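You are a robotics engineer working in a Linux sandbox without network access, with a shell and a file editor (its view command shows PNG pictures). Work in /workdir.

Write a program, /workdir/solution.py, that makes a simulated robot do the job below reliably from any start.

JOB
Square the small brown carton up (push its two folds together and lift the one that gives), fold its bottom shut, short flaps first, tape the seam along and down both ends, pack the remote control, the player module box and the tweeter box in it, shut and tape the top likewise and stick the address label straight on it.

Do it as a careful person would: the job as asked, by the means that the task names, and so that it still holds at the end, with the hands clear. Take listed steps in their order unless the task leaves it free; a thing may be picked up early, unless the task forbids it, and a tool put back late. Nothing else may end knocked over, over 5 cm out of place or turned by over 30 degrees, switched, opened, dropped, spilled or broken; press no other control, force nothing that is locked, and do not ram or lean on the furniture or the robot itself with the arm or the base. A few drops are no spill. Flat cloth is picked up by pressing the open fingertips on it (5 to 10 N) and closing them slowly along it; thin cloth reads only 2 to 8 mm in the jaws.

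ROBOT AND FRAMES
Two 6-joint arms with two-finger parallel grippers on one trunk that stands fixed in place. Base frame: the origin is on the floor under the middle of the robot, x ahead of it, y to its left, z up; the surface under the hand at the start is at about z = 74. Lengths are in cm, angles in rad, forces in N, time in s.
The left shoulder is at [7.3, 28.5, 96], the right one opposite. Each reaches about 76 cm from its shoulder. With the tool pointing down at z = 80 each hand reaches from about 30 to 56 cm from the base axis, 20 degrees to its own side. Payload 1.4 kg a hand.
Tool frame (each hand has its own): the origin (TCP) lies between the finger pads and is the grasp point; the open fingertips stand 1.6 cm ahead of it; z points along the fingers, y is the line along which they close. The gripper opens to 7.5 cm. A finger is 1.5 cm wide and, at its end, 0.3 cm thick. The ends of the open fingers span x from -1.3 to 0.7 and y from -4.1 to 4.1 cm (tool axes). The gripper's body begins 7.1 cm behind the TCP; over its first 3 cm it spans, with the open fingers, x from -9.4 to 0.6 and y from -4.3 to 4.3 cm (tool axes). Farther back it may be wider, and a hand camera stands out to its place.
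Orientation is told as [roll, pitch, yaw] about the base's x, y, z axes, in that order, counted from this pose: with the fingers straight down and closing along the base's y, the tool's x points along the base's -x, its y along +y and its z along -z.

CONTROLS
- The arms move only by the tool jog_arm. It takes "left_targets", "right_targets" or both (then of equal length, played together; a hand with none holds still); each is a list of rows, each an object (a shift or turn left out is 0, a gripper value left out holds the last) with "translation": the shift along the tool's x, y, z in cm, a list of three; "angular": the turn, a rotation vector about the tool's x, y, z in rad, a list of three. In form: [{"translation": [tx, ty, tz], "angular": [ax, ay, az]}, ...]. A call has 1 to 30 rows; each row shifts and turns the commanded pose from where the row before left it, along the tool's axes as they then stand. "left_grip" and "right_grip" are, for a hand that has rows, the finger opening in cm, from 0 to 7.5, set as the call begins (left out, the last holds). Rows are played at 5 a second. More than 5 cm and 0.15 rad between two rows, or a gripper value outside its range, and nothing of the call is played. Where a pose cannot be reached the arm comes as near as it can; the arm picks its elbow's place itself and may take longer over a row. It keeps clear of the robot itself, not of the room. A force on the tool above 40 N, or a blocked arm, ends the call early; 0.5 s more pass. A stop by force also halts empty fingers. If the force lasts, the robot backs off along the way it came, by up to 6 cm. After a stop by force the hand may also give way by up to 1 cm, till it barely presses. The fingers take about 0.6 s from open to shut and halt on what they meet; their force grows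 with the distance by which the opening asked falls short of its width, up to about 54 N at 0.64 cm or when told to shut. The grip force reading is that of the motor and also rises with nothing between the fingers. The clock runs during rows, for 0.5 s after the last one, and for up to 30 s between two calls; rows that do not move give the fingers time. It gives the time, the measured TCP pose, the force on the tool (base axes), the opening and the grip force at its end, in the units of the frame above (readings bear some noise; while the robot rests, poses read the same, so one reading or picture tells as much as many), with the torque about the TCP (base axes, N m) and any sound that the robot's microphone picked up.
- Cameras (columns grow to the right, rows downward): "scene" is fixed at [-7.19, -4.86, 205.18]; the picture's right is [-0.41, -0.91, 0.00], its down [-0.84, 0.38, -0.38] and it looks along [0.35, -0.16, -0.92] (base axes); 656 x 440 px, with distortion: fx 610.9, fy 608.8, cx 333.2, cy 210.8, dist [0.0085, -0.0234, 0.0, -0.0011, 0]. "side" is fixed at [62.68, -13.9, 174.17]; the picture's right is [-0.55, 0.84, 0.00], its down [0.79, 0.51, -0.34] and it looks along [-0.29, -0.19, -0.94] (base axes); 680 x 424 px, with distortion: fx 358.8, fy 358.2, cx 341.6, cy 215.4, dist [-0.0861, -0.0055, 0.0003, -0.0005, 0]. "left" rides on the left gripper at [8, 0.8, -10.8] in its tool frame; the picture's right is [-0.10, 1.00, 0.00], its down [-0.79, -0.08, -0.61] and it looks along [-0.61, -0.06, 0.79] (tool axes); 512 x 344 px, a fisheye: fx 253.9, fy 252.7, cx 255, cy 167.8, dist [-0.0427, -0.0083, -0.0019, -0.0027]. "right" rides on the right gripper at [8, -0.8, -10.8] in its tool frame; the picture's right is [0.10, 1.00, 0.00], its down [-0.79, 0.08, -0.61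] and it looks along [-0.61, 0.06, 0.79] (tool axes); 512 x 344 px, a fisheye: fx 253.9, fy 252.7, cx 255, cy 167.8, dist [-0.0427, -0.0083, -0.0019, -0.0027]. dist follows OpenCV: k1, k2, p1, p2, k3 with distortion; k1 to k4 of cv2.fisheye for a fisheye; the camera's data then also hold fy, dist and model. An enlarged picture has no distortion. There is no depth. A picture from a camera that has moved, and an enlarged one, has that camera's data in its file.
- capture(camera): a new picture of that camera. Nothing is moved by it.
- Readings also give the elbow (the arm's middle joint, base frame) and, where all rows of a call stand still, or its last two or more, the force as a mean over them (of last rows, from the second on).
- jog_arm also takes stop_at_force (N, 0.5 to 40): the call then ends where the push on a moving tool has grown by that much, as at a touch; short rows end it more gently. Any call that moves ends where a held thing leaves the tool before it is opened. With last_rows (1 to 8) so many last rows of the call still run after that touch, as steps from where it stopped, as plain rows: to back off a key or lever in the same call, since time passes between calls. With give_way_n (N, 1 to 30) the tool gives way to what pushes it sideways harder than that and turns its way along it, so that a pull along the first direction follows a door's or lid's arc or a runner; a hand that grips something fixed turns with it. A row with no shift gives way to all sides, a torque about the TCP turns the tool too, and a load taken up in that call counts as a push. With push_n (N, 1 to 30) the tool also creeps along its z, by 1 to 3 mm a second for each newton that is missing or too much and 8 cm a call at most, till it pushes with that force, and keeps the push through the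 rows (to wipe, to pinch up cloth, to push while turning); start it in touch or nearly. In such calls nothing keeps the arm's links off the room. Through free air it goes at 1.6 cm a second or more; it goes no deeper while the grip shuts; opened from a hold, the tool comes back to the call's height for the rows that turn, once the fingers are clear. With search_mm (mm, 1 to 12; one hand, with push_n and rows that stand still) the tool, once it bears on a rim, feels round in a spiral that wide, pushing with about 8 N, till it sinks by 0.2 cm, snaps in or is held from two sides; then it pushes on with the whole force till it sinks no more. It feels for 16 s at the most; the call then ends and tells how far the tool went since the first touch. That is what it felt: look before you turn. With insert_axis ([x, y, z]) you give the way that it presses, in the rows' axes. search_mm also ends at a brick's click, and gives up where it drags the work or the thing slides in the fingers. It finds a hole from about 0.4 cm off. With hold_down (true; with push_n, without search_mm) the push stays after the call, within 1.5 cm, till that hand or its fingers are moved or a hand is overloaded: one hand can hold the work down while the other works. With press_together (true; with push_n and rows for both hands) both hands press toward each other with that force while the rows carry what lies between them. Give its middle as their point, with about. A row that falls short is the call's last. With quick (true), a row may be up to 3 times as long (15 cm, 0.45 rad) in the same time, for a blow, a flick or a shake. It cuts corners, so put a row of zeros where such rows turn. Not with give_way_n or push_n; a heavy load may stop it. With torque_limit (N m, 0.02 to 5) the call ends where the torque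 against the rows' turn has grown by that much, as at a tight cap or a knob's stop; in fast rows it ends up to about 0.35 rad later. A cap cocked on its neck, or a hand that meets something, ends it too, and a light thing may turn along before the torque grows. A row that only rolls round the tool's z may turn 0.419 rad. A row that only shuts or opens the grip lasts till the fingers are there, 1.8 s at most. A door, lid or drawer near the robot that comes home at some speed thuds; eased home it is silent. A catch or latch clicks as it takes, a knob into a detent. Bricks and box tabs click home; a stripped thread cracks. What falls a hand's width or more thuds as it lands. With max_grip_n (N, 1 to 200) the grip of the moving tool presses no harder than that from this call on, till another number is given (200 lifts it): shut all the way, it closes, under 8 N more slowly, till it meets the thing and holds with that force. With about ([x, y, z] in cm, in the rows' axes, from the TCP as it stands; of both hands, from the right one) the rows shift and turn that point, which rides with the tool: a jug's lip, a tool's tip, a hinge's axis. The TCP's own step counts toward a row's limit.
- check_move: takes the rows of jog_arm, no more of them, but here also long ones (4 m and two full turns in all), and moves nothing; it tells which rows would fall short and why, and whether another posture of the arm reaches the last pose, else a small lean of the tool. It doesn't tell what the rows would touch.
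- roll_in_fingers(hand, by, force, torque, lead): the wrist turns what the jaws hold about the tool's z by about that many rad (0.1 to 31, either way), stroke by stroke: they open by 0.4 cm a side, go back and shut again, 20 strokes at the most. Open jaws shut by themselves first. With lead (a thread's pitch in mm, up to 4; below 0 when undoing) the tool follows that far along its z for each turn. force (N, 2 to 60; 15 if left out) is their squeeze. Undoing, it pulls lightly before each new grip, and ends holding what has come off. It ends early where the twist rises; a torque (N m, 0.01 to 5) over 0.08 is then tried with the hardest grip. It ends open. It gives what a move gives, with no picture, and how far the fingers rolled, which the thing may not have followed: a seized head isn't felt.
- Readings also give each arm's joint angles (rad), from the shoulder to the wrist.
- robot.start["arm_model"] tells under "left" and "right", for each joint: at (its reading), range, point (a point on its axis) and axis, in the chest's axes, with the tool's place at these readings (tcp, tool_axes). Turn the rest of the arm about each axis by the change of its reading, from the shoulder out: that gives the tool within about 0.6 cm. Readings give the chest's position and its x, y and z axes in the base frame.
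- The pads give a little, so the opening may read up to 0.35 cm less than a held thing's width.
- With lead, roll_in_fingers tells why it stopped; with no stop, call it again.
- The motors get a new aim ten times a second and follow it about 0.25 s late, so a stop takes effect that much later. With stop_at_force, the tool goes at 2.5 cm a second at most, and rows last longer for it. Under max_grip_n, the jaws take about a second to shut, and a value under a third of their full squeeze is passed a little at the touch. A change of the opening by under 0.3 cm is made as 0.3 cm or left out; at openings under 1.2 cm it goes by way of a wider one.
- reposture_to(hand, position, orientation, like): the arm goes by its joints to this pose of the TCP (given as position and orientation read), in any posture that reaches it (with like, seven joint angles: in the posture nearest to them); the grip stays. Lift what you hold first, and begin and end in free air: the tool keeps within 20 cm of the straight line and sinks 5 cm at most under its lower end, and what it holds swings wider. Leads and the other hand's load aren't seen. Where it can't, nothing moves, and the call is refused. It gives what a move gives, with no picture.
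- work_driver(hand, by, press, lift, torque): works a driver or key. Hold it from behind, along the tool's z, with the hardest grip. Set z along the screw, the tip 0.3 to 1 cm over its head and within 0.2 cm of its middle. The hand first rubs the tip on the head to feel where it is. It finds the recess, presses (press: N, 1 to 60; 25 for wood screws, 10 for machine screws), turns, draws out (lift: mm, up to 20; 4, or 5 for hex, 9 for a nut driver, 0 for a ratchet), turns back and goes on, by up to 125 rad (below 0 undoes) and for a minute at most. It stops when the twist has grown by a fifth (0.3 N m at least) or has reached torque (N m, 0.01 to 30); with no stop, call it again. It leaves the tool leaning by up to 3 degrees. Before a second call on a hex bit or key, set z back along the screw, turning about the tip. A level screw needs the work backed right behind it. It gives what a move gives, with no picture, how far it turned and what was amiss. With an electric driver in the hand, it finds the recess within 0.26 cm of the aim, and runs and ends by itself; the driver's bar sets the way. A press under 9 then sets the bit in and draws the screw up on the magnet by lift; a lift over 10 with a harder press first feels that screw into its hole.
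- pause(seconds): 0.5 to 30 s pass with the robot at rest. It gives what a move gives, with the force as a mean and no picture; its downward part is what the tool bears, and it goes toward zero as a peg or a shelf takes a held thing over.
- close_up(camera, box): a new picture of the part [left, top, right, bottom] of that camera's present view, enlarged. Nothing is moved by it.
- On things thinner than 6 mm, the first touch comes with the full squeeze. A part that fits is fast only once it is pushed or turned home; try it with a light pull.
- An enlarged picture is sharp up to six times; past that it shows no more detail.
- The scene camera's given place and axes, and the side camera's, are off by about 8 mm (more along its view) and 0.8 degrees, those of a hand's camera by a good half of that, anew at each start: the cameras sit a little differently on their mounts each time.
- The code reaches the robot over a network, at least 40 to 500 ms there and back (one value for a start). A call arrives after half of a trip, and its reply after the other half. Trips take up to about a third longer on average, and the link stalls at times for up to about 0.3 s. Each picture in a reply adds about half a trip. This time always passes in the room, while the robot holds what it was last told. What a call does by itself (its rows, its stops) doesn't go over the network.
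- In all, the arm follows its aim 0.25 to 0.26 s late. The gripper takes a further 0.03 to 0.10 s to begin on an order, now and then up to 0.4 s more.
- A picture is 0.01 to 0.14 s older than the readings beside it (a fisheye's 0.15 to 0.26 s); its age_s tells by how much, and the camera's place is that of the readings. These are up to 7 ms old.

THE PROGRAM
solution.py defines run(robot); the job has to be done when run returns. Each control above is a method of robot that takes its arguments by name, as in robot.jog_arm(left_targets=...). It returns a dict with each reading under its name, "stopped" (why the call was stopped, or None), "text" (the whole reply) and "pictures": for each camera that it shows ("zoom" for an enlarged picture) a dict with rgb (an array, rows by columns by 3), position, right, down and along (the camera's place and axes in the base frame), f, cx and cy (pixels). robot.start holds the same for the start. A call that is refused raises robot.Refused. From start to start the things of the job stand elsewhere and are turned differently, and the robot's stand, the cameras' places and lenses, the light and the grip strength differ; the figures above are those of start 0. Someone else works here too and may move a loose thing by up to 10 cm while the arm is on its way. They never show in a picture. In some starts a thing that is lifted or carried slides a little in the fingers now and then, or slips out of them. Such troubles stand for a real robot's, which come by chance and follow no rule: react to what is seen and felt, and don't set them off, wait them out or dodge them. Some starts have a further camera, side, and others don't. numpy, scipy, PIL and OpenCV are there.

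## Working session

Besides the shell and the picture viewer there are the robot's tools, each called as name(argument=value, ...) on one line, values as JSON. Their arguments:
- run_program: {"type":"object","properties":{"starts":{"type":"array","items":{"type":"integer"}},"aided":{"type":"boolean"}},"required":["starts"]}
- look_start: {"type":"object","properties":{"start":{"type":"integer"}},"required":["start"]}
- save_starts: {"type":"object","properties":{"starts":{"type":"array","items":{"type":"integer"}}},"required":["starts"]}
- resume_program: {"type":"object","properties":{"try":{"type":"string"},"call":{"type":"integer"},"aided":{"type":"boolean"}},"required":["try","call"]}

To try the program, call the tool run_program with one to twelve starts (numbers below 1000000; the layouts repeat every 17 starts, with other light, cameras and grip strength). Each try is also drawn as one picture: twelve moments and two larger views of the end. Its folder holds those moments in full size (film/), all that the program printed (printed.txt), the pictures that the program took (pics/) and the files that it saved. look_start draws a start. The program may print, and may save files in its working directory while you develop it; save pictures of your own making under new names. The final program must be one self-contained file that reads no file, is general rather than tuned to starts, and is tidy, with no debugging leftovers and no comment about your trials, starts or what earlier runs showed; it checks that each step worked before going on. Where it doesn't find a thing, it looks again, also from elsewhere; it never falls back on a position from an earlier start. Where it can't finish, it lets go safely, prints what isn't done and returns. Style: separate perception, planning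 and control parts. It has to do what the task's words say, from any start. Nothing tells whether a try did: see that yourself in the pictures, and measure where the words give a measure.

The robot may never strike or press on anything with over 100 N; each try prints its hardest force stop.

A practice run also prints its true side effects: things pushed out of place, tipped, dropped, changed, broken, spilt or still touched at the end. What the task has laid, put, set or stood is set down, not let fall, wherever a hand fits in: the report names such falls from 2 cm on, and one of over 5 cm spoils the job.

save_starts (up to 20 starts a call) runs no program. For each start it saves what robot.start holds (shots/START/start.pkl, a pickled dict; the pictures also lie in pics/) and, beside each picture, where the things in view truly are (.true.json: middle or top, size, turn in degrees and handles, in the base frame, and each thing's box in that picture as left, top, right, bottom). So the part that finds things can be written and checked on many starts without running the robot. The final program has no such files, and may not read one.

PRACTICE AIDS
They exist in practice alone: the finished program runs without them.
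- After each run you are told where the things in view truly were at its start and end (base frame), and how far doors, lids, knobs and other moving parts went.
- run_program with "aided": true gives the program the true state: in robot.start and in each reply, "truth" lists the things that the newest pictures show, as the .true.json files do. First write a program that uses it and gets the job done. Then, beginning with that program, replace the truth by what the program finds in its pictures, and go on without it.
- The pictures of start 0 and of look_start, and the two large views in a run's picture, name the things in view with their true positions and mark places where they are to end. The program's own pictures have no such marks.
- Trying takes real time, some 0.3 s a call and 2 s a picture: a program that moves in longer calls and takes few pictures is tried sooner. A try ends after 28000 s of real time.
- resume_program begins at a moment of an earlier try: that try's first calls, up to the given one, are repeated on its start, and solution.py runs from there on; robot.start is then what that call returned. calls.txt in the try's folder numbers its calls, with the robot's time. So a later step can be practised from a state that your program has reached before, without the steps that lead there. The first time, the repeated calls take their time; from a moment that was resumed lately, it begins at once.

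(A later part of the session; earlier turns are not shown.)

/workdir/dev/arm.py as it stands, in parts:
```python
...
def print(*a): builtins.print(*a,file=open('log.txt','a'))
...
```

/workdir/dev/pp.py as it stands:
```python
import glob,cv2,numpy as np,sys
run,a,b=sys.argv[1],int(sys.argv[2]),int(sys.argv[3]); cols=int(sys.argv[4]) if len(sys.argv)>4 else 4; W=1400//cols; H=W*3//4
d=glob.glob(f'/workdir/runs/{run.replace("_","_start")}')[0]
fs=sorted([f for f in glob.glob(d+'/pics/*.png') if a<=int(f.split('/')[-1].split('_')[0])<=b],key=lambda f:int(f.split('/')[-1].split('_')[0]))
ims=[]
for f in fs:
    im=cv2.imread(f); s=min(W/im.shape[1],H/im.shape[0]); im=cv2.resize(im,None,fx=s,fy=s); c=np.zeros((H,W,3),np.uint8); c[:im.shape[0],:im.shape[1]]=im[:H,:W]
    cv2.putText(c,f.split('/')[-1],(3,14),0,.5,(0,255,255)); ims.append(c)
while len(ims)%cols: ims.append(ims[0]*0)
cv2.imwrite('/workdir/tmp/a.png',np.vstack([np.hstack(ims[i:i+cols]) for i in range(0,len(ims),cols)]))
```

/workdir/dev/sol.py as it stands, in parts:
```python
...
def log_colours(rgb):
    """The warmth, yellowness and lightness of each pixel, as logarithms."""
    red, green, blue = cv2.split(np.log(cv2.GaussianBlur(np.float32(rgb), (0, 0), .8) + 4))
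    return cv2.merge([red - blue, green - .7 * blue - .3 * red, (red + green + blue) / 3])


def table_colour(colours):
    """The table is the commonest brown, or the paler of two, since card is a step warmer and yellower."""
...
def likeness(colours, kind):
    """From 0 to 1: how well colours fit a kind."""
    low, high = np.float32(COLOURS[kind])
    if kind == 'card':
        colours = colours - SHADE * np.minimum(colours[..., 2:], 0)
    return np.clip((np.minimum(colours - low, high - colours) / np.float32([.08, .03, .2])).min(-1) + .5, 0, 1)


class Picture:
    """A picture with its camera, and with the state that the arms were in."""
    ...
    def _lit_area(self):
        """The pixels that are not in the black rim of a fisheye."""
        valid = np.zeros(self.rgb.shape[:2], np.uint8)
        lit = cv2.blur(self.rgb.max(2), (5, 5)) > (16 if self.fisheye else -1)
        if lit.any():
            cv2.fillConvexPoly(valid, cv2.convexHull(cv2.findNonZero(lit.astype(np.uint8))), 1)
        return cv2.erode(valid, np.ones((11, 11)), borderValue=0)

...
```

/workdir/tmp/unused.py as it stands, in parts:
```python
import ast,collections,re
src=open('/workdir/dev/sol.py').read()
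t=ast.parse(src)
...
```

View /workdir/tmp/a.png

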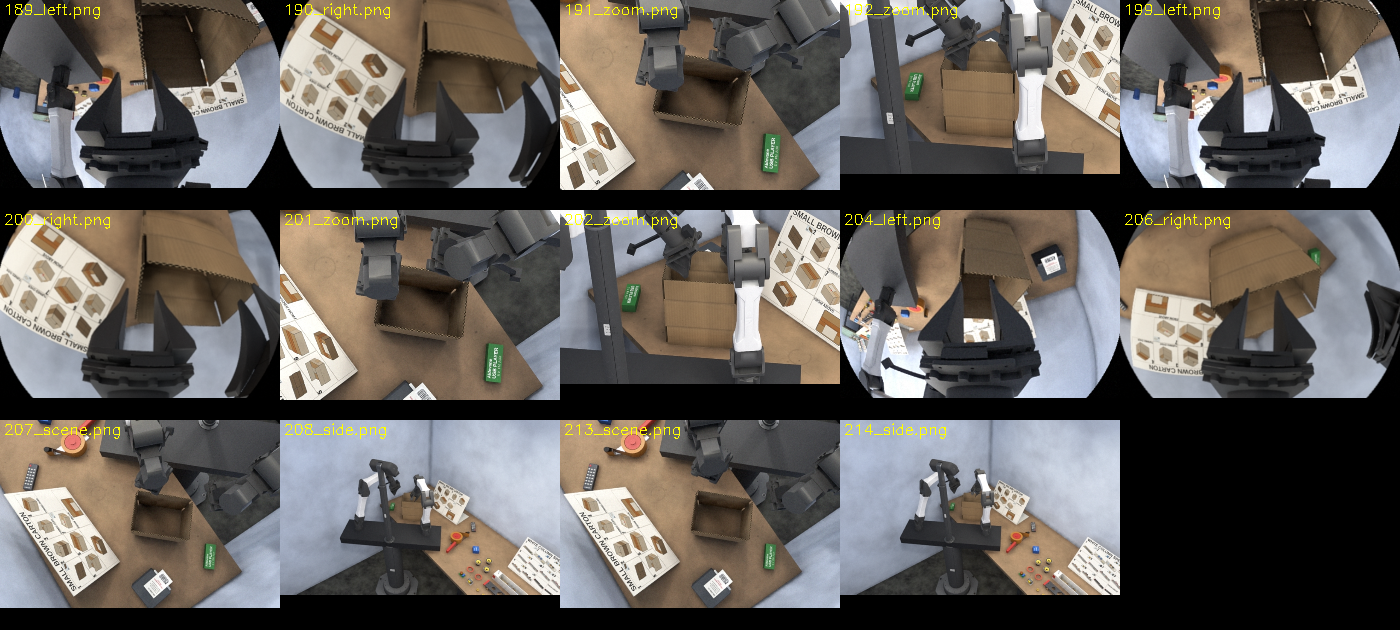

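View /workdir/runs/079_start106/film.png

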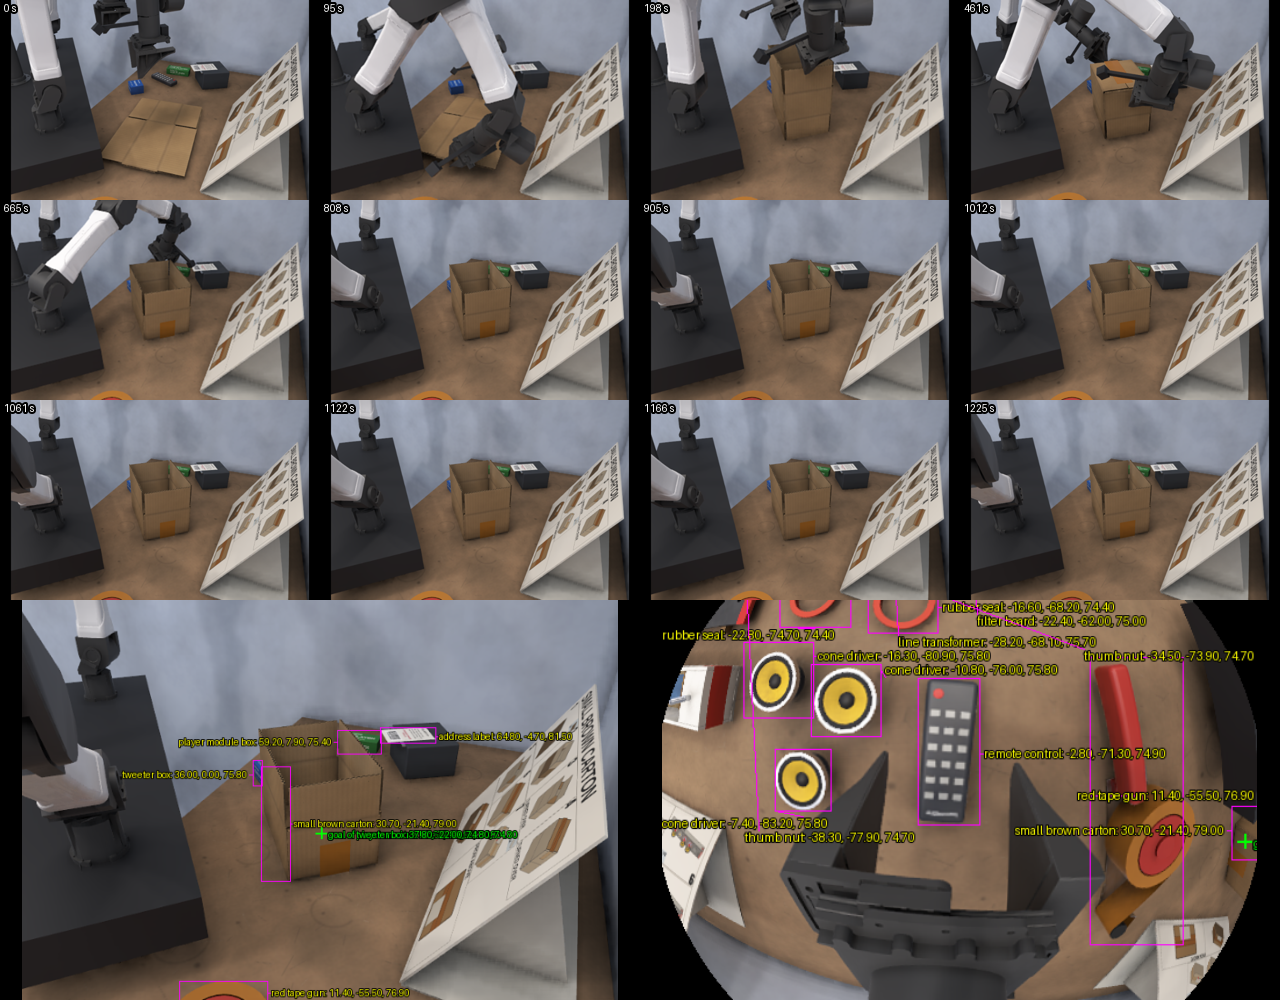

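```bash
cd /workdir && cat src/g2_things.py src/g5_pack.py src/g1_survey.py; ls runs/079_start106/pics | grep png | wc -l
```

```text
# =============================================================================
# The job: taking things and putting them down
# =============================================================================

GOODS_GRIP, GUN_GRIP, LABEL_GRIP = 12, 200, 15


def load_of(name, foot, opening):
    """A thing as a load in jaws so far open. A box that has tumbled may be held by other faces than usual."""
    if name == GUN:
        return Load(name, foot, HANDLE_WIDTH, place_balls(GUN_LYING, GUN_BALLS), GUN_WEIGHT, apply(GUN_LYING, GUN_BALANCE))
    length, _, height = size = GOODS[name][0]
    width = size[np.argmin(abs(size - opening))]
    return Load(name, foot, width, np.array([[x, 0, height / 2, 2.4] for x in (2 - length / 2, 0, length / 2 - 2)]), .8)


def pick_up(work, hand, name, plan, busy=False):
    """Take a thing by a plan, whose stages are returned. If it slides in the fingers, it is taken anew."""
    arms, places, blocked = work.arms, work.world.places, []
    for _ in range(4):
        stages = work.approach(name, lambda place: shunning(plan(place), blocked), busy=busy)
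        expected, opening = places[name], arms.opening(hand)
        work.play(stages, lower=.25)
        work.glance(name, 0)
        if arms.miss(hand)[2] > .8:
            blocked.append(arms.aims[hand].pose)
        elif distance(expected, places[name])[0] < 1.3:
            tool, width = arms.aims[hand].pose, arms.shut(GUN_GRIP if name == GUN else GOODS_GRIP, hand)
            expected = places[name] = as_felt(name, expected, tool, width)
            held = inverse(tool) @ expected
            arms.loads[hand] = load_of(name, held, width)
            if arms.holds(hand):
                work.world.held.add(name)
                work.world.lost.discard(name)
                work.play(stages, lift=.4)
                if not has_slid(work.regard(hand), held):
                    return stages
                put_down(work, hand, expected, busy)
                continue
            work.release(hand, places[name], opening)
        work.play(stages, ready=1)
        work.review()
        work.glance('carton')
        work.world.lost.add(name)
        work.look(name, stay=busy)
    raise Trouble(f'the {name} cannot be picked up')


def has_slid(load, before):
    apart, turned = distance(inverse(before), inverse(load.pose))
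    return max(apart, 8 * turned) > (1.3 if load.name == GUN else 2.4)


def put_down(work, hand, place, busy=False):
    work.go_to(laying(hand, work.regard(hand), place), {hand: 0}, busy)
    stages = chosen(laying(hand, work.regard(hand), place), {hand: 0})
    work.play(stages, set_down=.4)
    work.release(hand, place, work.arms.opening(hand) + 2.4)
    work.play(stages, leave=.7)


def set_aside(work, name, zone=Boxes(), taker=None):
    hand, goal = siding(work.calibration, work.world, name, zone, taker)
    stages = pick_up(work, hand, name, lambda place: carrying(hand, name, place, goal))
    landing = stages['set_down'][hand][-1].pose @ work.arms.loads[hand].pose
    put_down(work, hand, goal @ turn(Z, np.pi * (landing[:3, 0] @ goal[:3, 0] < 0)) @ RESTS[name][rest_of(name, landing)])


def make_way(work, name, ways):
    """Set aside the one of the goods that most hinders these ways to work on a thing. Tells whether any did."""
    world = work.world
    numbers, free = choose(work.calibration, ways, world.obstacles(name, *GOODS))
    rooms = {other: work.room(ways, name, *GOODS.keys() - {other}) for other in world.goods() if other not in {name, *work.immovable}}
    if not rooms or min(rooms.values()) > min(free - .5, .5):
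        return False
    hindrance, before = min(rooms, key=rooms.get), work.immovable
    work.immovable = before | {name, hindrance}
    set_aside(work, hindrance, footprint(work.calibration, ways, numbers) + work_zone(work.spot))
    work.immovable = before
    return True


def let_go(work):
    """Draw the hands back from whatever they touch, and put back what they still hold. A label has to stay in the hand."""
    arms = work.arms
    for hand in HANDS:
        pose = arms.pose(hand)
        if hand in arms.loads and not arms.holds(hand):
            work.world.lost |= {arms.loads[hand].name} - {'label'}
            work.release(hand, on_table(*planar(pose @ arms.loads[hand].pose)), 2.5)
        arms.move({hand: [pose]}, .5)
        if hand not in arms.loads and .1 < arms.opening(hand) < 1:
            arms.grip({hand: 2.5})
    for hand in HANDS:
        work.play(work.plan(backing_off(hand, arms.pose(hand), arms.opening(hand))), leave=.5)
        arms.trim(hand)
    for hand, load in list(arms.loads.items()):
        if load.name != 'label':
            put_down(work, hand, work.world.places[load.name])


# =============================================================================
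# The job: packing and labelling
# =============================================================================

def is_packed(work, name):
    pictures = work.peer(origin(work.world.carton.middle), Z)
    work.sight('carton', pictures)
    return shows_packed(work.world.carton, name, pictures)


def pack(work, name):
    arms, world = work.arms, work.world
    world.carton = read_flaps(world, work.judge())
    centre(work)
    for flaps in (LONG_FLAPS, SHORT_FLAPS):
        spread(work, flaps)
    if not work.glance(name) and is_packed(work, name):
        del world.places[name]
        return
    work.look(name)
    bring(work, packing_spot(work.calibration, world, name))
    stows = {hand: work.room(stowing(world.carton, hand, name), 'carton') for hand in HANDS}
    grasps = {hand: work.room(grasping(world.places[name], hand, name), *GOODS) for hand in HANDS}
    hand = max(HANDS, key=lambda hand: (min(stows[hand], .5), grasps[hand]))
    if grasps[hand] < .3:
        set_aside(work, name, taker=hand)
    pick_up(work, hand, name, partial(grasping, hand=hand, name=name))
    held = arms.loads[hand].pose
    stages = work.approach('carton', partial(stowing, hand=hand, name=name))
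    if has_slid(work.regard(hand), held):
        raise Trouble(f'the {name} slides in the fingers')
    if not arms.lower(hand, stages['lower'][hand]) or not arms.holds(hand):
        arms.move({hand: [raised(arms.pose(hand), 2), *stages['ready'][hand]]}, .4)
        raise Trouble(f'the {name} does not go into the carton')
    work.play(stages, set_down=.3)
    world.lost.add(name)
    work.release(hand, world.carton.foot, arms.opening(hand) + 1.6)
    work.play(stages, leave=.5)
    if not is_packed(work, name):
        raise Trouble(f'the {name} does not show in the carton')
    del world.places[name]


def take_label(work, hand, roll, skew):
    stages = work.approach('label', partial(peeling, hand=hand, roll=roll, skew=skew))
    work.play(stages, reach=.4)
    work.arms.shut(LABEL_GRIP, hand)
    shape = np.array([[x, y, -.5, 1.8] for x in (-1.5, 1, 3.5) for y in (-1.5, 1.5)])
    work.arms.loads[hand] = Load('label', inverse(label_grip(0, roll, skew)), 0, shape)
    work.play(stages, peel=.3)


def lay_label(work, hand, roll, skew, half):
    arms, world = work.arms, work.world
    stages = work.approach('carton', partial(labelling, hand=hand, roll=roll, skew=skew, half=half))
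    seat = label_seat(world.carton, hand, half)
    expected = raised(seat, arms.pose(hand)[2, 3] - seat[2, 3])
    seen = fit_label(world, expected, .62, [picture for picture in work.watch('carton') if picture.camera != hand], work.calibration)
    if seen is not None:
        displace(stages, hand, expected @ inverse(seen))
    elif recognise(world, 'label', work.watch('label'), work.calibration):
        work.release(hand, world.places['label'], 3)
        raise Trouble('the label stays on its feeder')
    work.play(stages, ready=.5, lay=.3, press=.4)
    work.release(hand, world.places['label'], .8)
    work.play(stages, free=.4, leave=.7)


def stuck_label(work):
    """The label's pose on the lid, or None."""
    (hand, _, _), half = work.label_hold
    pictures = work.peer(origin(work.world.carton.top), Z)
    work.sight('carton', pictures)
    return fit_label(work.world, label_seat(work.world.carton, hand, half), 0, pictures, work.calibration)


def stick_label(work):
    world, stuck = work.world, None
    if work.label_hold and not work.arms.loads:
        stuck = stuck_label(work)
    if stuck is None:
        if not work.arms.loads:
            centre(work)
            spot, *work.label_hold = label_hold(work.calibration, world)
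            bring(work, spot)
            take_label(work, *work.label_hold[0])
        lay_label(work, *work.label_hold[0], work.label_hold[1])
        stuck = stuck_label(work)
    if stuck is None:
        raise Trouble('the label does not show on the lid')
    on_lid = inverse(world.carton.top) @ stuck
    dabs = work.approach('carton', *(partial(smoothing, label=on_lid, hand=hand) for hand in (RIGHT, LEFT)))
    for stage in dabs.values():
        work.arms.move(stage, .25)


# =============================================================================
# The job: finding the things and calibrating the arms
# =============================================================================

def survey(work):
    world, eyes, arms, calibration = work.world, work.eyes, work.arms, work.calibration
    find_table(world, list(eyes.first.values()))
    world.carton = Carton(0, 0, 0, shear=FLAT).placed(world.table @ shift(52, 20))
    work.seek('carton', list(eyes.first.values()))
    target, pictures = origin(world.carton.foot), []
    for hand in HANDS * 5:
        earlier = np.array([picture.joints[hand] for picture in pictures] + [arms.joints(hand)])

        def novelty(joints):
            return 2 * np.minimum(norm((joints[:, None] - earlier) * [1, 1, 1, 1.5, 1.5, .7]).min(1), 1.5)

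        work.travel({hand: work.view(hand, target, 32, novelty)}, {hand: WIDE_OPEN})
        pictures += eyes.take(hand)
    around = work.look_around()
    for hand in HANDS:
        own = [picture for picture in pictures + around if picture.camera == hand]
        find_table_colour(calibration, [*own, eyes.first[hand]])
        find_mount(calibration, own)
    if not calibrate(world, calibration, eyes.zoom(target, 26) + pictures):
        raise Trouble('the views of the carton do not agree')
    pictures = around + pictures[-4:]
    for picture in pictures:
        picture.place(calibration)
    find_table(world, pictures + list(eyes.first.values()))
    if 'leaflet' in world.places:
        recognise(world, 'leaflet', around, calibration)
    for name in (GUN, 'label', *BERTHS):
        work.seek(name, pictures)
    world.clutter = find_clutter(world, pictures)
    work.gun_home = work.gun_stand = world.places[GUN]
717
```

```bash
cd /workdir && ls runs/079_start106/pics | grep png | sort -n | tail -32 | tr '\n' ' '; tail -32 runs/079_start106/calls.txt | tr '\n' ';'| sed 's/ s / /g'; n=$(ls runs/079_start106/pics | grep png | sort -n | tail -1 | cut -d_ -f1); python3 dev/pp.py 079_106 $((n-30)) $n 5; for f in $(ls runs/079_start106/pics | grep 'right.json' | sort -n | tail -8); do echo $f $(cut -c1-170 runs/079_start106/pics/$f); done
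```

```text
1006_zoom.png 1007_left.png 1008_right.png 1009_zoom.png 1011_left.png 1012_right.png 1013_zoom.png 1015_left.png 1016_right.png 1017_zoom.png 1019_scene.png 1020_side.png 1021_left.png 1022_zoom.png 1023_zoom.png 1024_left.png 1025_right.png 1026_zoom.png 1028_left.png 1029_right.png 1030_zoom.png 1032_left.png 1033_right.png 1034_zoom.png 1036_scene.png 1037_side.png 1038_left.png 1039_zoom.png 1040_zoom.png 1041_left.png 1042_right.png 1043_zoom.png 976 1197.8 capture;977 1198.1 close_up;978 1199.5 jog_arm;979 1200.0 capture;980 1200.3 capture;981 1201.1 capture;982 1201.4 close_up;983 1201.8 close_up;984 1202.5 capture;985 1202.9 capture;986 1203.3 close_up;987 1209.5 jog_arm;988 1210.0 capture;989 1210.3 capture;990 1210.6 close_up;991 1213.2 jog_arm;992 1213.7 capture;993 1214.0 capture;994 1214.4 close_up;995 1215.8 jog_arm;996 1216.2 capture;997 1216.6 capture;998 1217.3 capture;999 1217.7 close_up;1000 1218.0 close_up;1001 1218.8 capture;1002 1219.2 capture;1003 1219.5 close_up;1004 1220.9 jog_arm;1005 1221.8 jog_arm;1006 1223.1 jog_arm;1007 1224.7 jog_arm;999_right.json {"position": [-9.09, -69.06, 89.87], "right": [0.4212, 0.9047, 0.0641], "down": [0.8393, -0.4156, 0.3505], "along": [0.3437, -0.0938, -0.9344], "f": 253.9, "cx": 255.0, "
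1008_right.json {"position": [-8.12, -69.55, 95.45], "right": [0.4221, 0.9039, 0.0693], "down": [0.8405, -0.4187, 0.3437], "along": [0.3398, -0.0869, -0.9365], "f": 253.9, "cx": 255.0, "
1012_right.json {"position": [2.59, -73.22, 95.48], "right": [-0.4258, -0.9046, 0.0161], "down": [-0.8463, 0.4045, 0.3465], "along": [-0.32, 0.1339, -0.9379], "f": 253.9, "cx": 255.0, "c
1016_right.json {"position": [3.5, -74.02, 89.85], "right": [-0.4158, -0.9091, 0.025], "down": [-0.8497, 0.3982, 0.3457], "along": [-0.3242, 0.1225, -0.938], "f": 253.9, "cx": 255.0, "cy
1025_right.json {"position": [2.73, -73.39, 95.73], "right": [-0.4179, -0.9082, 0.0258], "down": [-0.8487, 0.4004, 0.3456], "along": [-0.3242, 0.1225, -0.938], "f": 253.9, "cx": 255.0, "
1029_right.json {"position": [-8.18, -69.65, 95.65], "right": [0.4206, 0.9049, 0.0648], "down": [0.8418, -0.416, 0.3442], "along": [0.3384, -0.0901, -0.9367], "f": 253.9, "cx": 255.0, "c
1033_right.json {"position": [-9.09, -69.09, 89.9], "right": [0.4227, 0.9039, 0.0654], "down": [0.8419, -0.4183, 0.341], "along": [0.3355, -0.0891, -0.9378], "f": 253.9, "cx": 255.0, "cy
1042_right.json {"position": [-8.09, -69.37, 95.68], "right": [0.4216, 0.9039, 0.0712], "down": [0.843, -0.4198, 0.3365], "along": [0.334, -0.0819, -0.9391], "f": 253.9, "cx": 255.0, "cy
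```

View /workdir/tmp/a.png

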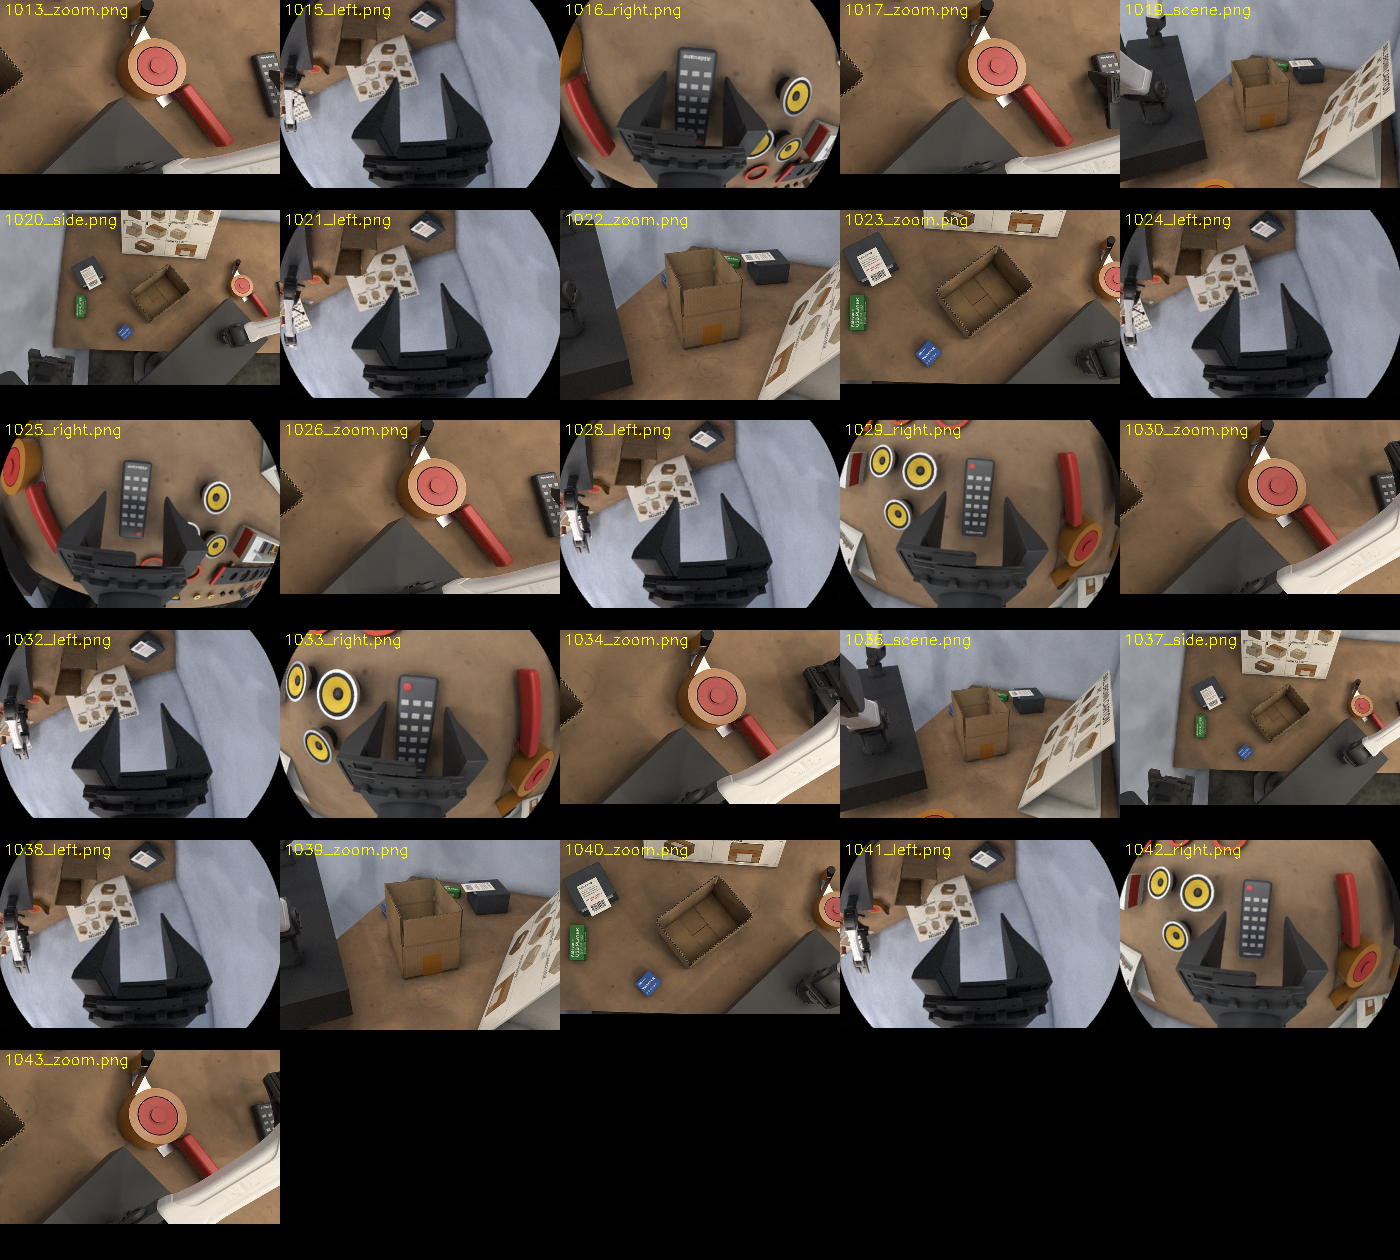

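```bash
cd /workdir && cat src/e_control.py
```

```text
# =============================================================================
# Control
# =============================================================================

ROW_SHIFT, ROW_TURN = 4.4, .132
# Friction keeps a joint this far behind its command.
JOINT_LAG = .004


class Bump(Trouble):
    """The force of a touch has stopped the robot."""


@dataclass
class Load:
    """A thing in a hand: its foot in the tool's frame, and from that its balls and centre of weight."""
    name: str
    pose: np.ndarray
    width: float
    shape: np.ndarray
    weight: float = 0.
    balance: np.ndarray = field(default_factory=vec)

    @property
    def balls(self):
        return place_balls(self.pose, self.shape)


class Arms:
    """Moves the hands to true poses. The joints are springs, so a force is a command beyond the pose."""

    def __init__(self, robot, calibration):
        self.robot, self.calibration = robot, calibration
        self.readings = robot.start
        self.commands = {hand: read_pose(robot.start, hand) for hand in HANDS}
        self.aims = {hand: Aim(self.commands[hand]) for hand in HANDS}
        self.lags = {hand: np.zeros(6) for hand in HANDS}
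        self.loads = {}

    def joints(self, hand):
        return read_joints(self.readings, hand)

    def bent(self, hand):
        """The joint angles with what the links give under their load."""
        joints, wrench = self.joints(hand), self.aims[hand].wrench + self._weight(hand, self.aims[hand].pose)
        return joints - FLEX * deflection(hand, joints, wrench)

    def pose(self, hand):
        return self.calibration.arm(hand).pose(self.bent(hand))

    def miss(self, hand, point=TIP):
        """Where a point of the tool is, from where it is aimed."""
        return apply(self.pose(hand), point) - apply(self.aims[hand].pose, point)

    def opening(self, hand):
        return self.readings[hand + '_grip_width']

    def holds(self, hand):
        return hand in self.loads and abs(self.opening(hand) - self.loads[hand].width) < .8

    def load_balls(self, hand):
        return self.loads[hand].balls if hand in self.loads else None

    def balls(self, hand):
        return self.calibration.arm(hand).balls(self.joints(hand), self.opening(hand), self.load_balls(hand))

    def force(self, hand, point=TIP):
        """The force that a point of the tool exerts, judged by how far the joints trail their command."""
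        read, pose = self.joints(hand), read_pose(self.readings, hand)
        trail = solve_joints(hand, self.commands[hand])[0] - self._resting_command(hand)
        per_newton = deflection(hand, read, wrench_at(pose, point, np.eye(3)))
        weights = np.sqrt(JOINT_STIFFNESS)
        return np.linalg.lstsq((per_newton * weights).T, trail * weights, rcond=None)[0]

    def move(self, ways, pace=1., grips=None, **options):
        """Take each hand in straight lines through its aims (or bare poses), both hands in step.

        If a touch close to one of the aims is hard enough to stop the robot, the hands go on from there more gently.
        """
        both = {hand: as_aims(ways.get(hand, [self.aims[hand]])) for hand in HANDS}
        try:
            self._move(ways, pace, grips, options)
        except Bump:
            misses = [max(distance(self.pose(hand), aims[:count + 1][-1].pose)[0] for hand, aims in both.items())
                      for count in range(max(map(len, ways.values())))]
            if min(misses) > 2.5:
                raise
            reached = np.argmax(np.array(misses) < min(misses) + .5)
            self._move({hand: aims[reached:] or aims[-1:] for hand, aims in both.items()}, .1, grips, options)

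    def push(self, ways, force):
        """Go through aims whose wrenches are those for one newton, with the force that it takes to keep up with them.

        The force is a first guess. The hands give up where the greatest one does not do.
        """
        for aims in zip(*ways.values()):
            aims = dict(zip(ways, aims))
            for _ in range(4):
                self.move({hand: [Aim(aim.pose, force * aim.wrench)] for hand, aim in aims.items()}, .3)
                lag = -sum(self.miss(hand) @ aim.wrench[:3] for hand, aim in aims.items())
                give = sum(deflection(hand, self.joints(hand), aim.wrench) ** 2 @ JOINT_STIFFNESS for hand, aim in aims.items())
                force = np.clip(force + np.clip(.7 * lag / give, -2, 2), 1, 12)
                if lag < .4 * len(aims):
                    break
            if force == 12 and lag > 1.5:
                return

    def lower(self, hand, way):
        """Go down through aims in short steps, and tell whether nothing held the hand up."""
        for aim in as_aims(way):
            first = self.aims[hand].pose
            for pose in blend(first, aim.pose, np.linspace(0, 1, int(distance(first, aim.pose)[0] / 2.2) + 2)[1:]):
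                self.move({hand: [pose]}, .3)
                if self.miss(hand)[2] > 1.2:
                    return False
        return True

    def follow(self, routes, pace=1., grips=None):
        """Take the hands through free air by way of these joint angles."""
        poses = {hand: self.calibration.arm(hand).pose(joints) for hand, joints in routes.items()}
        self.aims.update({hand: Aim(way[-1]) for hand, way in poses.items()})
        self._play({hand: self._command_joints(hand, way, np.zeros(6)) for hand, way in poses.items()}, pace, grips, {})
        self.trim(*routes)

    def grip(self, openings, force=200):
        """Set the jaws, and wait until they are there."""
        self.move({hand: [self.aims[hand]] * 3 for hand in openings}, grips=openings, max_grip_n=force)

    def shut(self, force, *hands):
        """Shut the jaws until they press, and return the least opening that is left."""
        self.grip(dict.fromkeys(hands, 0), force)
        for _ in range(3):
            if any(self.readings[hand + '_grip_force'] < 9 and self.opening(hand) > .12 for hand in hands):
                self.move({hand: [self.aims[hand]] * 2 for hand in hands})
        return min(map(self.opening, hands))

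    def trim(self, *hands):
        """In free air a hand rests close to its command, which keeps the record of that from drifting."""
        for hand in hands:
            resting = tool_pose(hand, self._resting_command(hand))
            apart, turned = distance(self.commands[hand], resting)
            self.commands[hand] = blend(self.commands[hand], resting, .6 if apart < 1 and turned < .05 else 1.)

    def _move(self, ways, pace, grips, options):
        count = max(len(way) for way in ways.values())
        corners = {}
        for hand, way in ways.items():
            aims = as_aims(way)
            corners[hand] = [self.aims[hand]] + aims + aims[-1:] * (count - len(aims))
        poses, wrenches = {hand: [] for hand in ways}, {hand: [] for hand in ways}
        for index in range(count):
            pieces = int(max(self._rows(aims[index].pose, aims[index + 1].pose) for aims in corners.values()) * 1.05) + 1
            shares = np.arange(1, pieces + 1) / pieces
            for hand, aims in corners.items():
                first, last = aims[index:index + 2]
                poses[hand].extend(blend(first.pose, last.pose, shares))
                wrenches[hand].extend(first.wrench + shares[:, None] * (last.wrench - first.wrench))
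        self.aims.update({hand: aims[-1] for hand, aims in corners.items()})
        self._play({hand: self._command_joints(hand, np.array(poses[hand]), np.array(wrenches[hand])) for hand in ways},
                   pace, grips, options)

    def _resting_command(self, hand):
        read = self.joints(hand)
        return read + self.lags[hand] + deflection(hand, read, self._weight(hand, self.aims[hand].pose))

    @staticmethod
    def _rows(first, last):
        apart, turned = distance(first, last)
        return np.maximum(apart / ROW_SHIFT, turned / ROW_TURN)

    def _weight(self, hand, pose):
        load = self.loads.get(hand)
        return np.zeros(6) if load is None else wrench_at(pose, apply(load.pose, load.balance), load.weight * Z)

    def _command_joints(self, hand, poses, wrenches):
        """Where a joint would pass its limit, the tool gives up its direction and keeps its tip in place."""
        arm, tips = self.calibration.arm(hand), apply(poses, TIP)
        for _ in range(6):
            joints = arm.solve(poses)[0]
            lead = (1 + FLEX) * deflection(hand, joints, wrenches + self._weight(hand, poses))
            commanded = np.clip(joints + lead, COMMAND_LOW, COMMAND_HIGH)
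            if np.allclose(commanded, joints + lead):
                break
            poses = tip_at(tips, attitude(arm.pose(commanded - lead)))
        last = solve_joints(hand, self.commands[hand])[0] - self.lags[hand]
        for joints, step in zip(commanded, np.diff(commanded, axis=0, prepend=[last])):
            self.lags[hand] = np.clip(self.lags[hand] + step, -JOINT_LAG, JOINT_LAG)
            joints += self.lags[hand]
        return commanded

    def _play(self, paths, pace, grips, options):
        """Cut ways through commanded joint angles into rows, and play them."""
        paths = {hand: np.vstack([solve_joints(hand, self.commands[hand])[0], path]) for hand, path in paths.items()}
        fine = [tool_pose(hand, np.linspace(path[:-1], path[1:], 9)) for hand, path in paths.items()]
        counts = np.max([8 * self._rows(poses[:-1], poses[1:]).max(0) for poses in fine], 0) // pace + 1
        poses = {hand: tool_pose(hand, np.concatenate([np.linspace(a, b, int(count) + 1)[1:]
                                                       for a, b, count in zip(path, path[1:], counts)]))
                 for hand, path in paths.items()}
        for start in range(0, int(counts.sum()), 30):
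            self._jog({hand: np.concatenate([[self.commands[hand]], way[start:start + 30]]) for hand, way in poses.items()},
                      {hand + '_grip': float(np.clip(opening, 0, WIDE_OPEN)) for hand, opening in (grips or {}).items()} | options)

    def _jog(self, ways, arguments, tries=35):
        """Play one call through commanded poses, and keep track of where it leaves the commands.

        A row that falls a little short ends the call, so the rest is played in another one.
        """
        for hand, way in ways.items():
            arguments[hand + '_targets'] = [{'translation': origin(row).tolist(), 'angular': rotation_vector(row).tolist()}
                                            for row in inverse(way[:-1]) @ way[1:]]
        try:
            self.readings = self.robot.jog_arm(**arguments)
        except self.robot.Refused as refusal:
            self._give_up(f'a move was refused ({refusal})')
        if self.readings['stopped']:
            self.commands = {hand: read_pose(self.readings, hand) for hand in HANDS}
            self._give_up(f'a move was stopped ({self.readings["stopped"]})', Bump if 'force' in self.readings['stopped'] else Trouble)
        shorts = re.findall(r'(left|right) hand out of reach.*?row (\d+).*?short by ([\d.]+) cm', self.readings['text'])
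        row = min(int(short[1]) for short in shorts) if shorts else len(way) - 1
        self.commands.update({hand: way[row] for hand, way in ways.items()})
        for hand, _, short in shorts:
            resting = tool_pose(hand, self._resting_command(hand))
            apart = distance(self.commands[hand], resting)[0]
            self.commands[hand] = blend(self.commands[hand], resting, min(float(short) / (apart + .01), 1))
        if not tries or any(float(short[2]) > 2 for short in shorts):
            self._give_up('a hand does not reach its aim')
        if row < len(way) - 1:
            pieces = int(max(self._rows(self.commands[hand], way[row + 1]) for hand, way in ways.items())) + 1
            self._jog({hand: np.concatenate([blend(self.commands[hand], way[row + 1], np.arange(pieces) / pieces), way[row + 1:]])
                       for hand, way in ways.items()}, arguments, tries - 1)

    def _give_up(self, reason, kind=Trouble):
        self.aims = {hand: Aim(self.pose(hand)) for hand in HANDS}
        raise kind(reason)
```

```bash
cd /workdir && cat > tmp/col.py <<'EOF'
import sys,glob; sys.path.insert(0,'/workdir/dev'); sys.dont_write_bytecode=True
from sol import *
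d=glob.glob(f'/workdir/runs/{sys.argv[1].replace("_","_start")}')[0]+'/pics/'
def rd(f): return cv2.imread(f)[...,::-1]
def valid(rgb,fish):
    class P: pass
    p=P(); p.rgb=np.ascontiguousarray(rgb); p.fisheye=fish; return Picture._lit_area(p)
tab={}
for cam in ('left','right','scene','side'):
    fs=sorted(glob.glob(d+f'*_{cam}.png'),key=lambda f:int(f.split('/')[-1].split('_')[0]))[:7 if cam in HANDS else 1]
    tab[cam]=table_colour(np.concatenate([log_colours(rd(f))[valid(rd(f),cam in HANDS)>0] for f in fs])); print(cam,tab[cam])
rows=[]
for a in sys.argv[2:]:
    n,cam=a.split(':'); rgb=rd(glob.glob(d+f'{int(n):03d}_*.png')[0]); c=log_colours(rgb)-tab[cam]
    ims=[rgb[...,::-1],np.uint8(np.dstack([likeness(c,'card')*255]*3))]
    rows.append(np.vstack([cv2.resize(i,(350,250)) for i in ims]))
cv2.imwrite('/workdir/tmp/a.png',np.hstack(rows))
EOF
python3 tmp/col.py 079_103 204:left 206:right 201:scene 202:side; grep -n "def grasping" -A28 src/d2_plans.py; grep -n "def shunning" -A10 src/d*.py
```

```text
left [0.41332173 0.09705108 4.733795  ]
right [0.4537053  0.11842299 4.7351165 ]
scene [0.3947215  0.09680986 4.7761006 ]
side [0.43652654 0.11417019 4.9404335 ]
436:def grasping(place, hand, name):
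437-    """The hand takes a thing to pack it."""
438-    return {hand: taking(name, 0, footing(name, place) @ packing_grip(name, symmetries(name)))}
439-
440-
441-def carrying(hand, name, place, goal, avoid=Boxes()):
442-    """The hand takes a thing, at a slant if need be, and sets it down elsewhere."""
443-    yaw, tilt, lean, short, end = grid(symmetries(name), span(-.2, 1.3, .15), span(-.3, .3, .15),
444-                                       GOODS[name][0][0] * np.array([0, .25, .36]), [0, np.pi])
445-    grips, drops = (footing(name, pose) @ goods_grip(name, yaw + turned, tilt, lean, short) for pose, turned in ((place, 0), (goal, end)))
446-    return {hand: taking(name, -abs(tilt) - 8 * abs(lean) - .3 * short, grips, avoid=avoid, set_down=[raised(drops, 6), drops])}
447-
448-
449-# How far across the carton and how high in it each thing goes, in the order of packing.
450-BERTHS = {'remote control': vec(0, 2.9, .6), 'player module box': vec(0, -1.7, 1.), 'tweeter box': vec(0, 2.7, 2.2)}
451-
452-
453-def stowing(carton, hand, name):
454-    """The hand lowers a thing through the middle of the mouth, and leans to reach its berth at one side.
455-
456-    Once its body is past the one short flap, it makes way for the camera.
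457-    """
458-    grip, (_, across, height) = packing_grip(name), BERTHS[name] + 2 * CARD * Z
459-    middle = FLAP / 2 * (np.sin(carton.flaps[NEAR]) - np.sin(carton.flaps[FAR]))
460-
461-    def inside(up, share=1.):
462-        along = np.interp(height + up + grip[2, 3], [4.5, 6.5], [-3.2, -4.5])
463-        lean = share * (across + 2.8) / 27
464-        return (carton.foot @ shift(0, middle + share * (across - middle), height + up + 2 * abs(lean)) @ turn(X, lean)
src/d1_planning.py:61:def shunning(ways, poses):
src/d1_planning.py-62-    """The same ways, with less liking for those that come close to these tool poses."""
src/d1_planning.py-63-    for options, pose in product(ways.values(), poses):
src/d1_planning.py-64-        apart, turned = distance(options.poses, pose)
src/d1_planning.py-65-        options.liking = options.liking - 4 * (apart + 10 * turned < 2).any(1)
src/d1_planning.py-66-    return ways
src/d1_planning.py-67-
src/d1_planning.py-68-
src/d1_planning.py-69-def displace(stages, hand, motion):
src/d1_planning.py-70-    """Move all aims of a hand by a small motion in the room."""
src/d1_planning.py-71-    for ways in stages.values():
```

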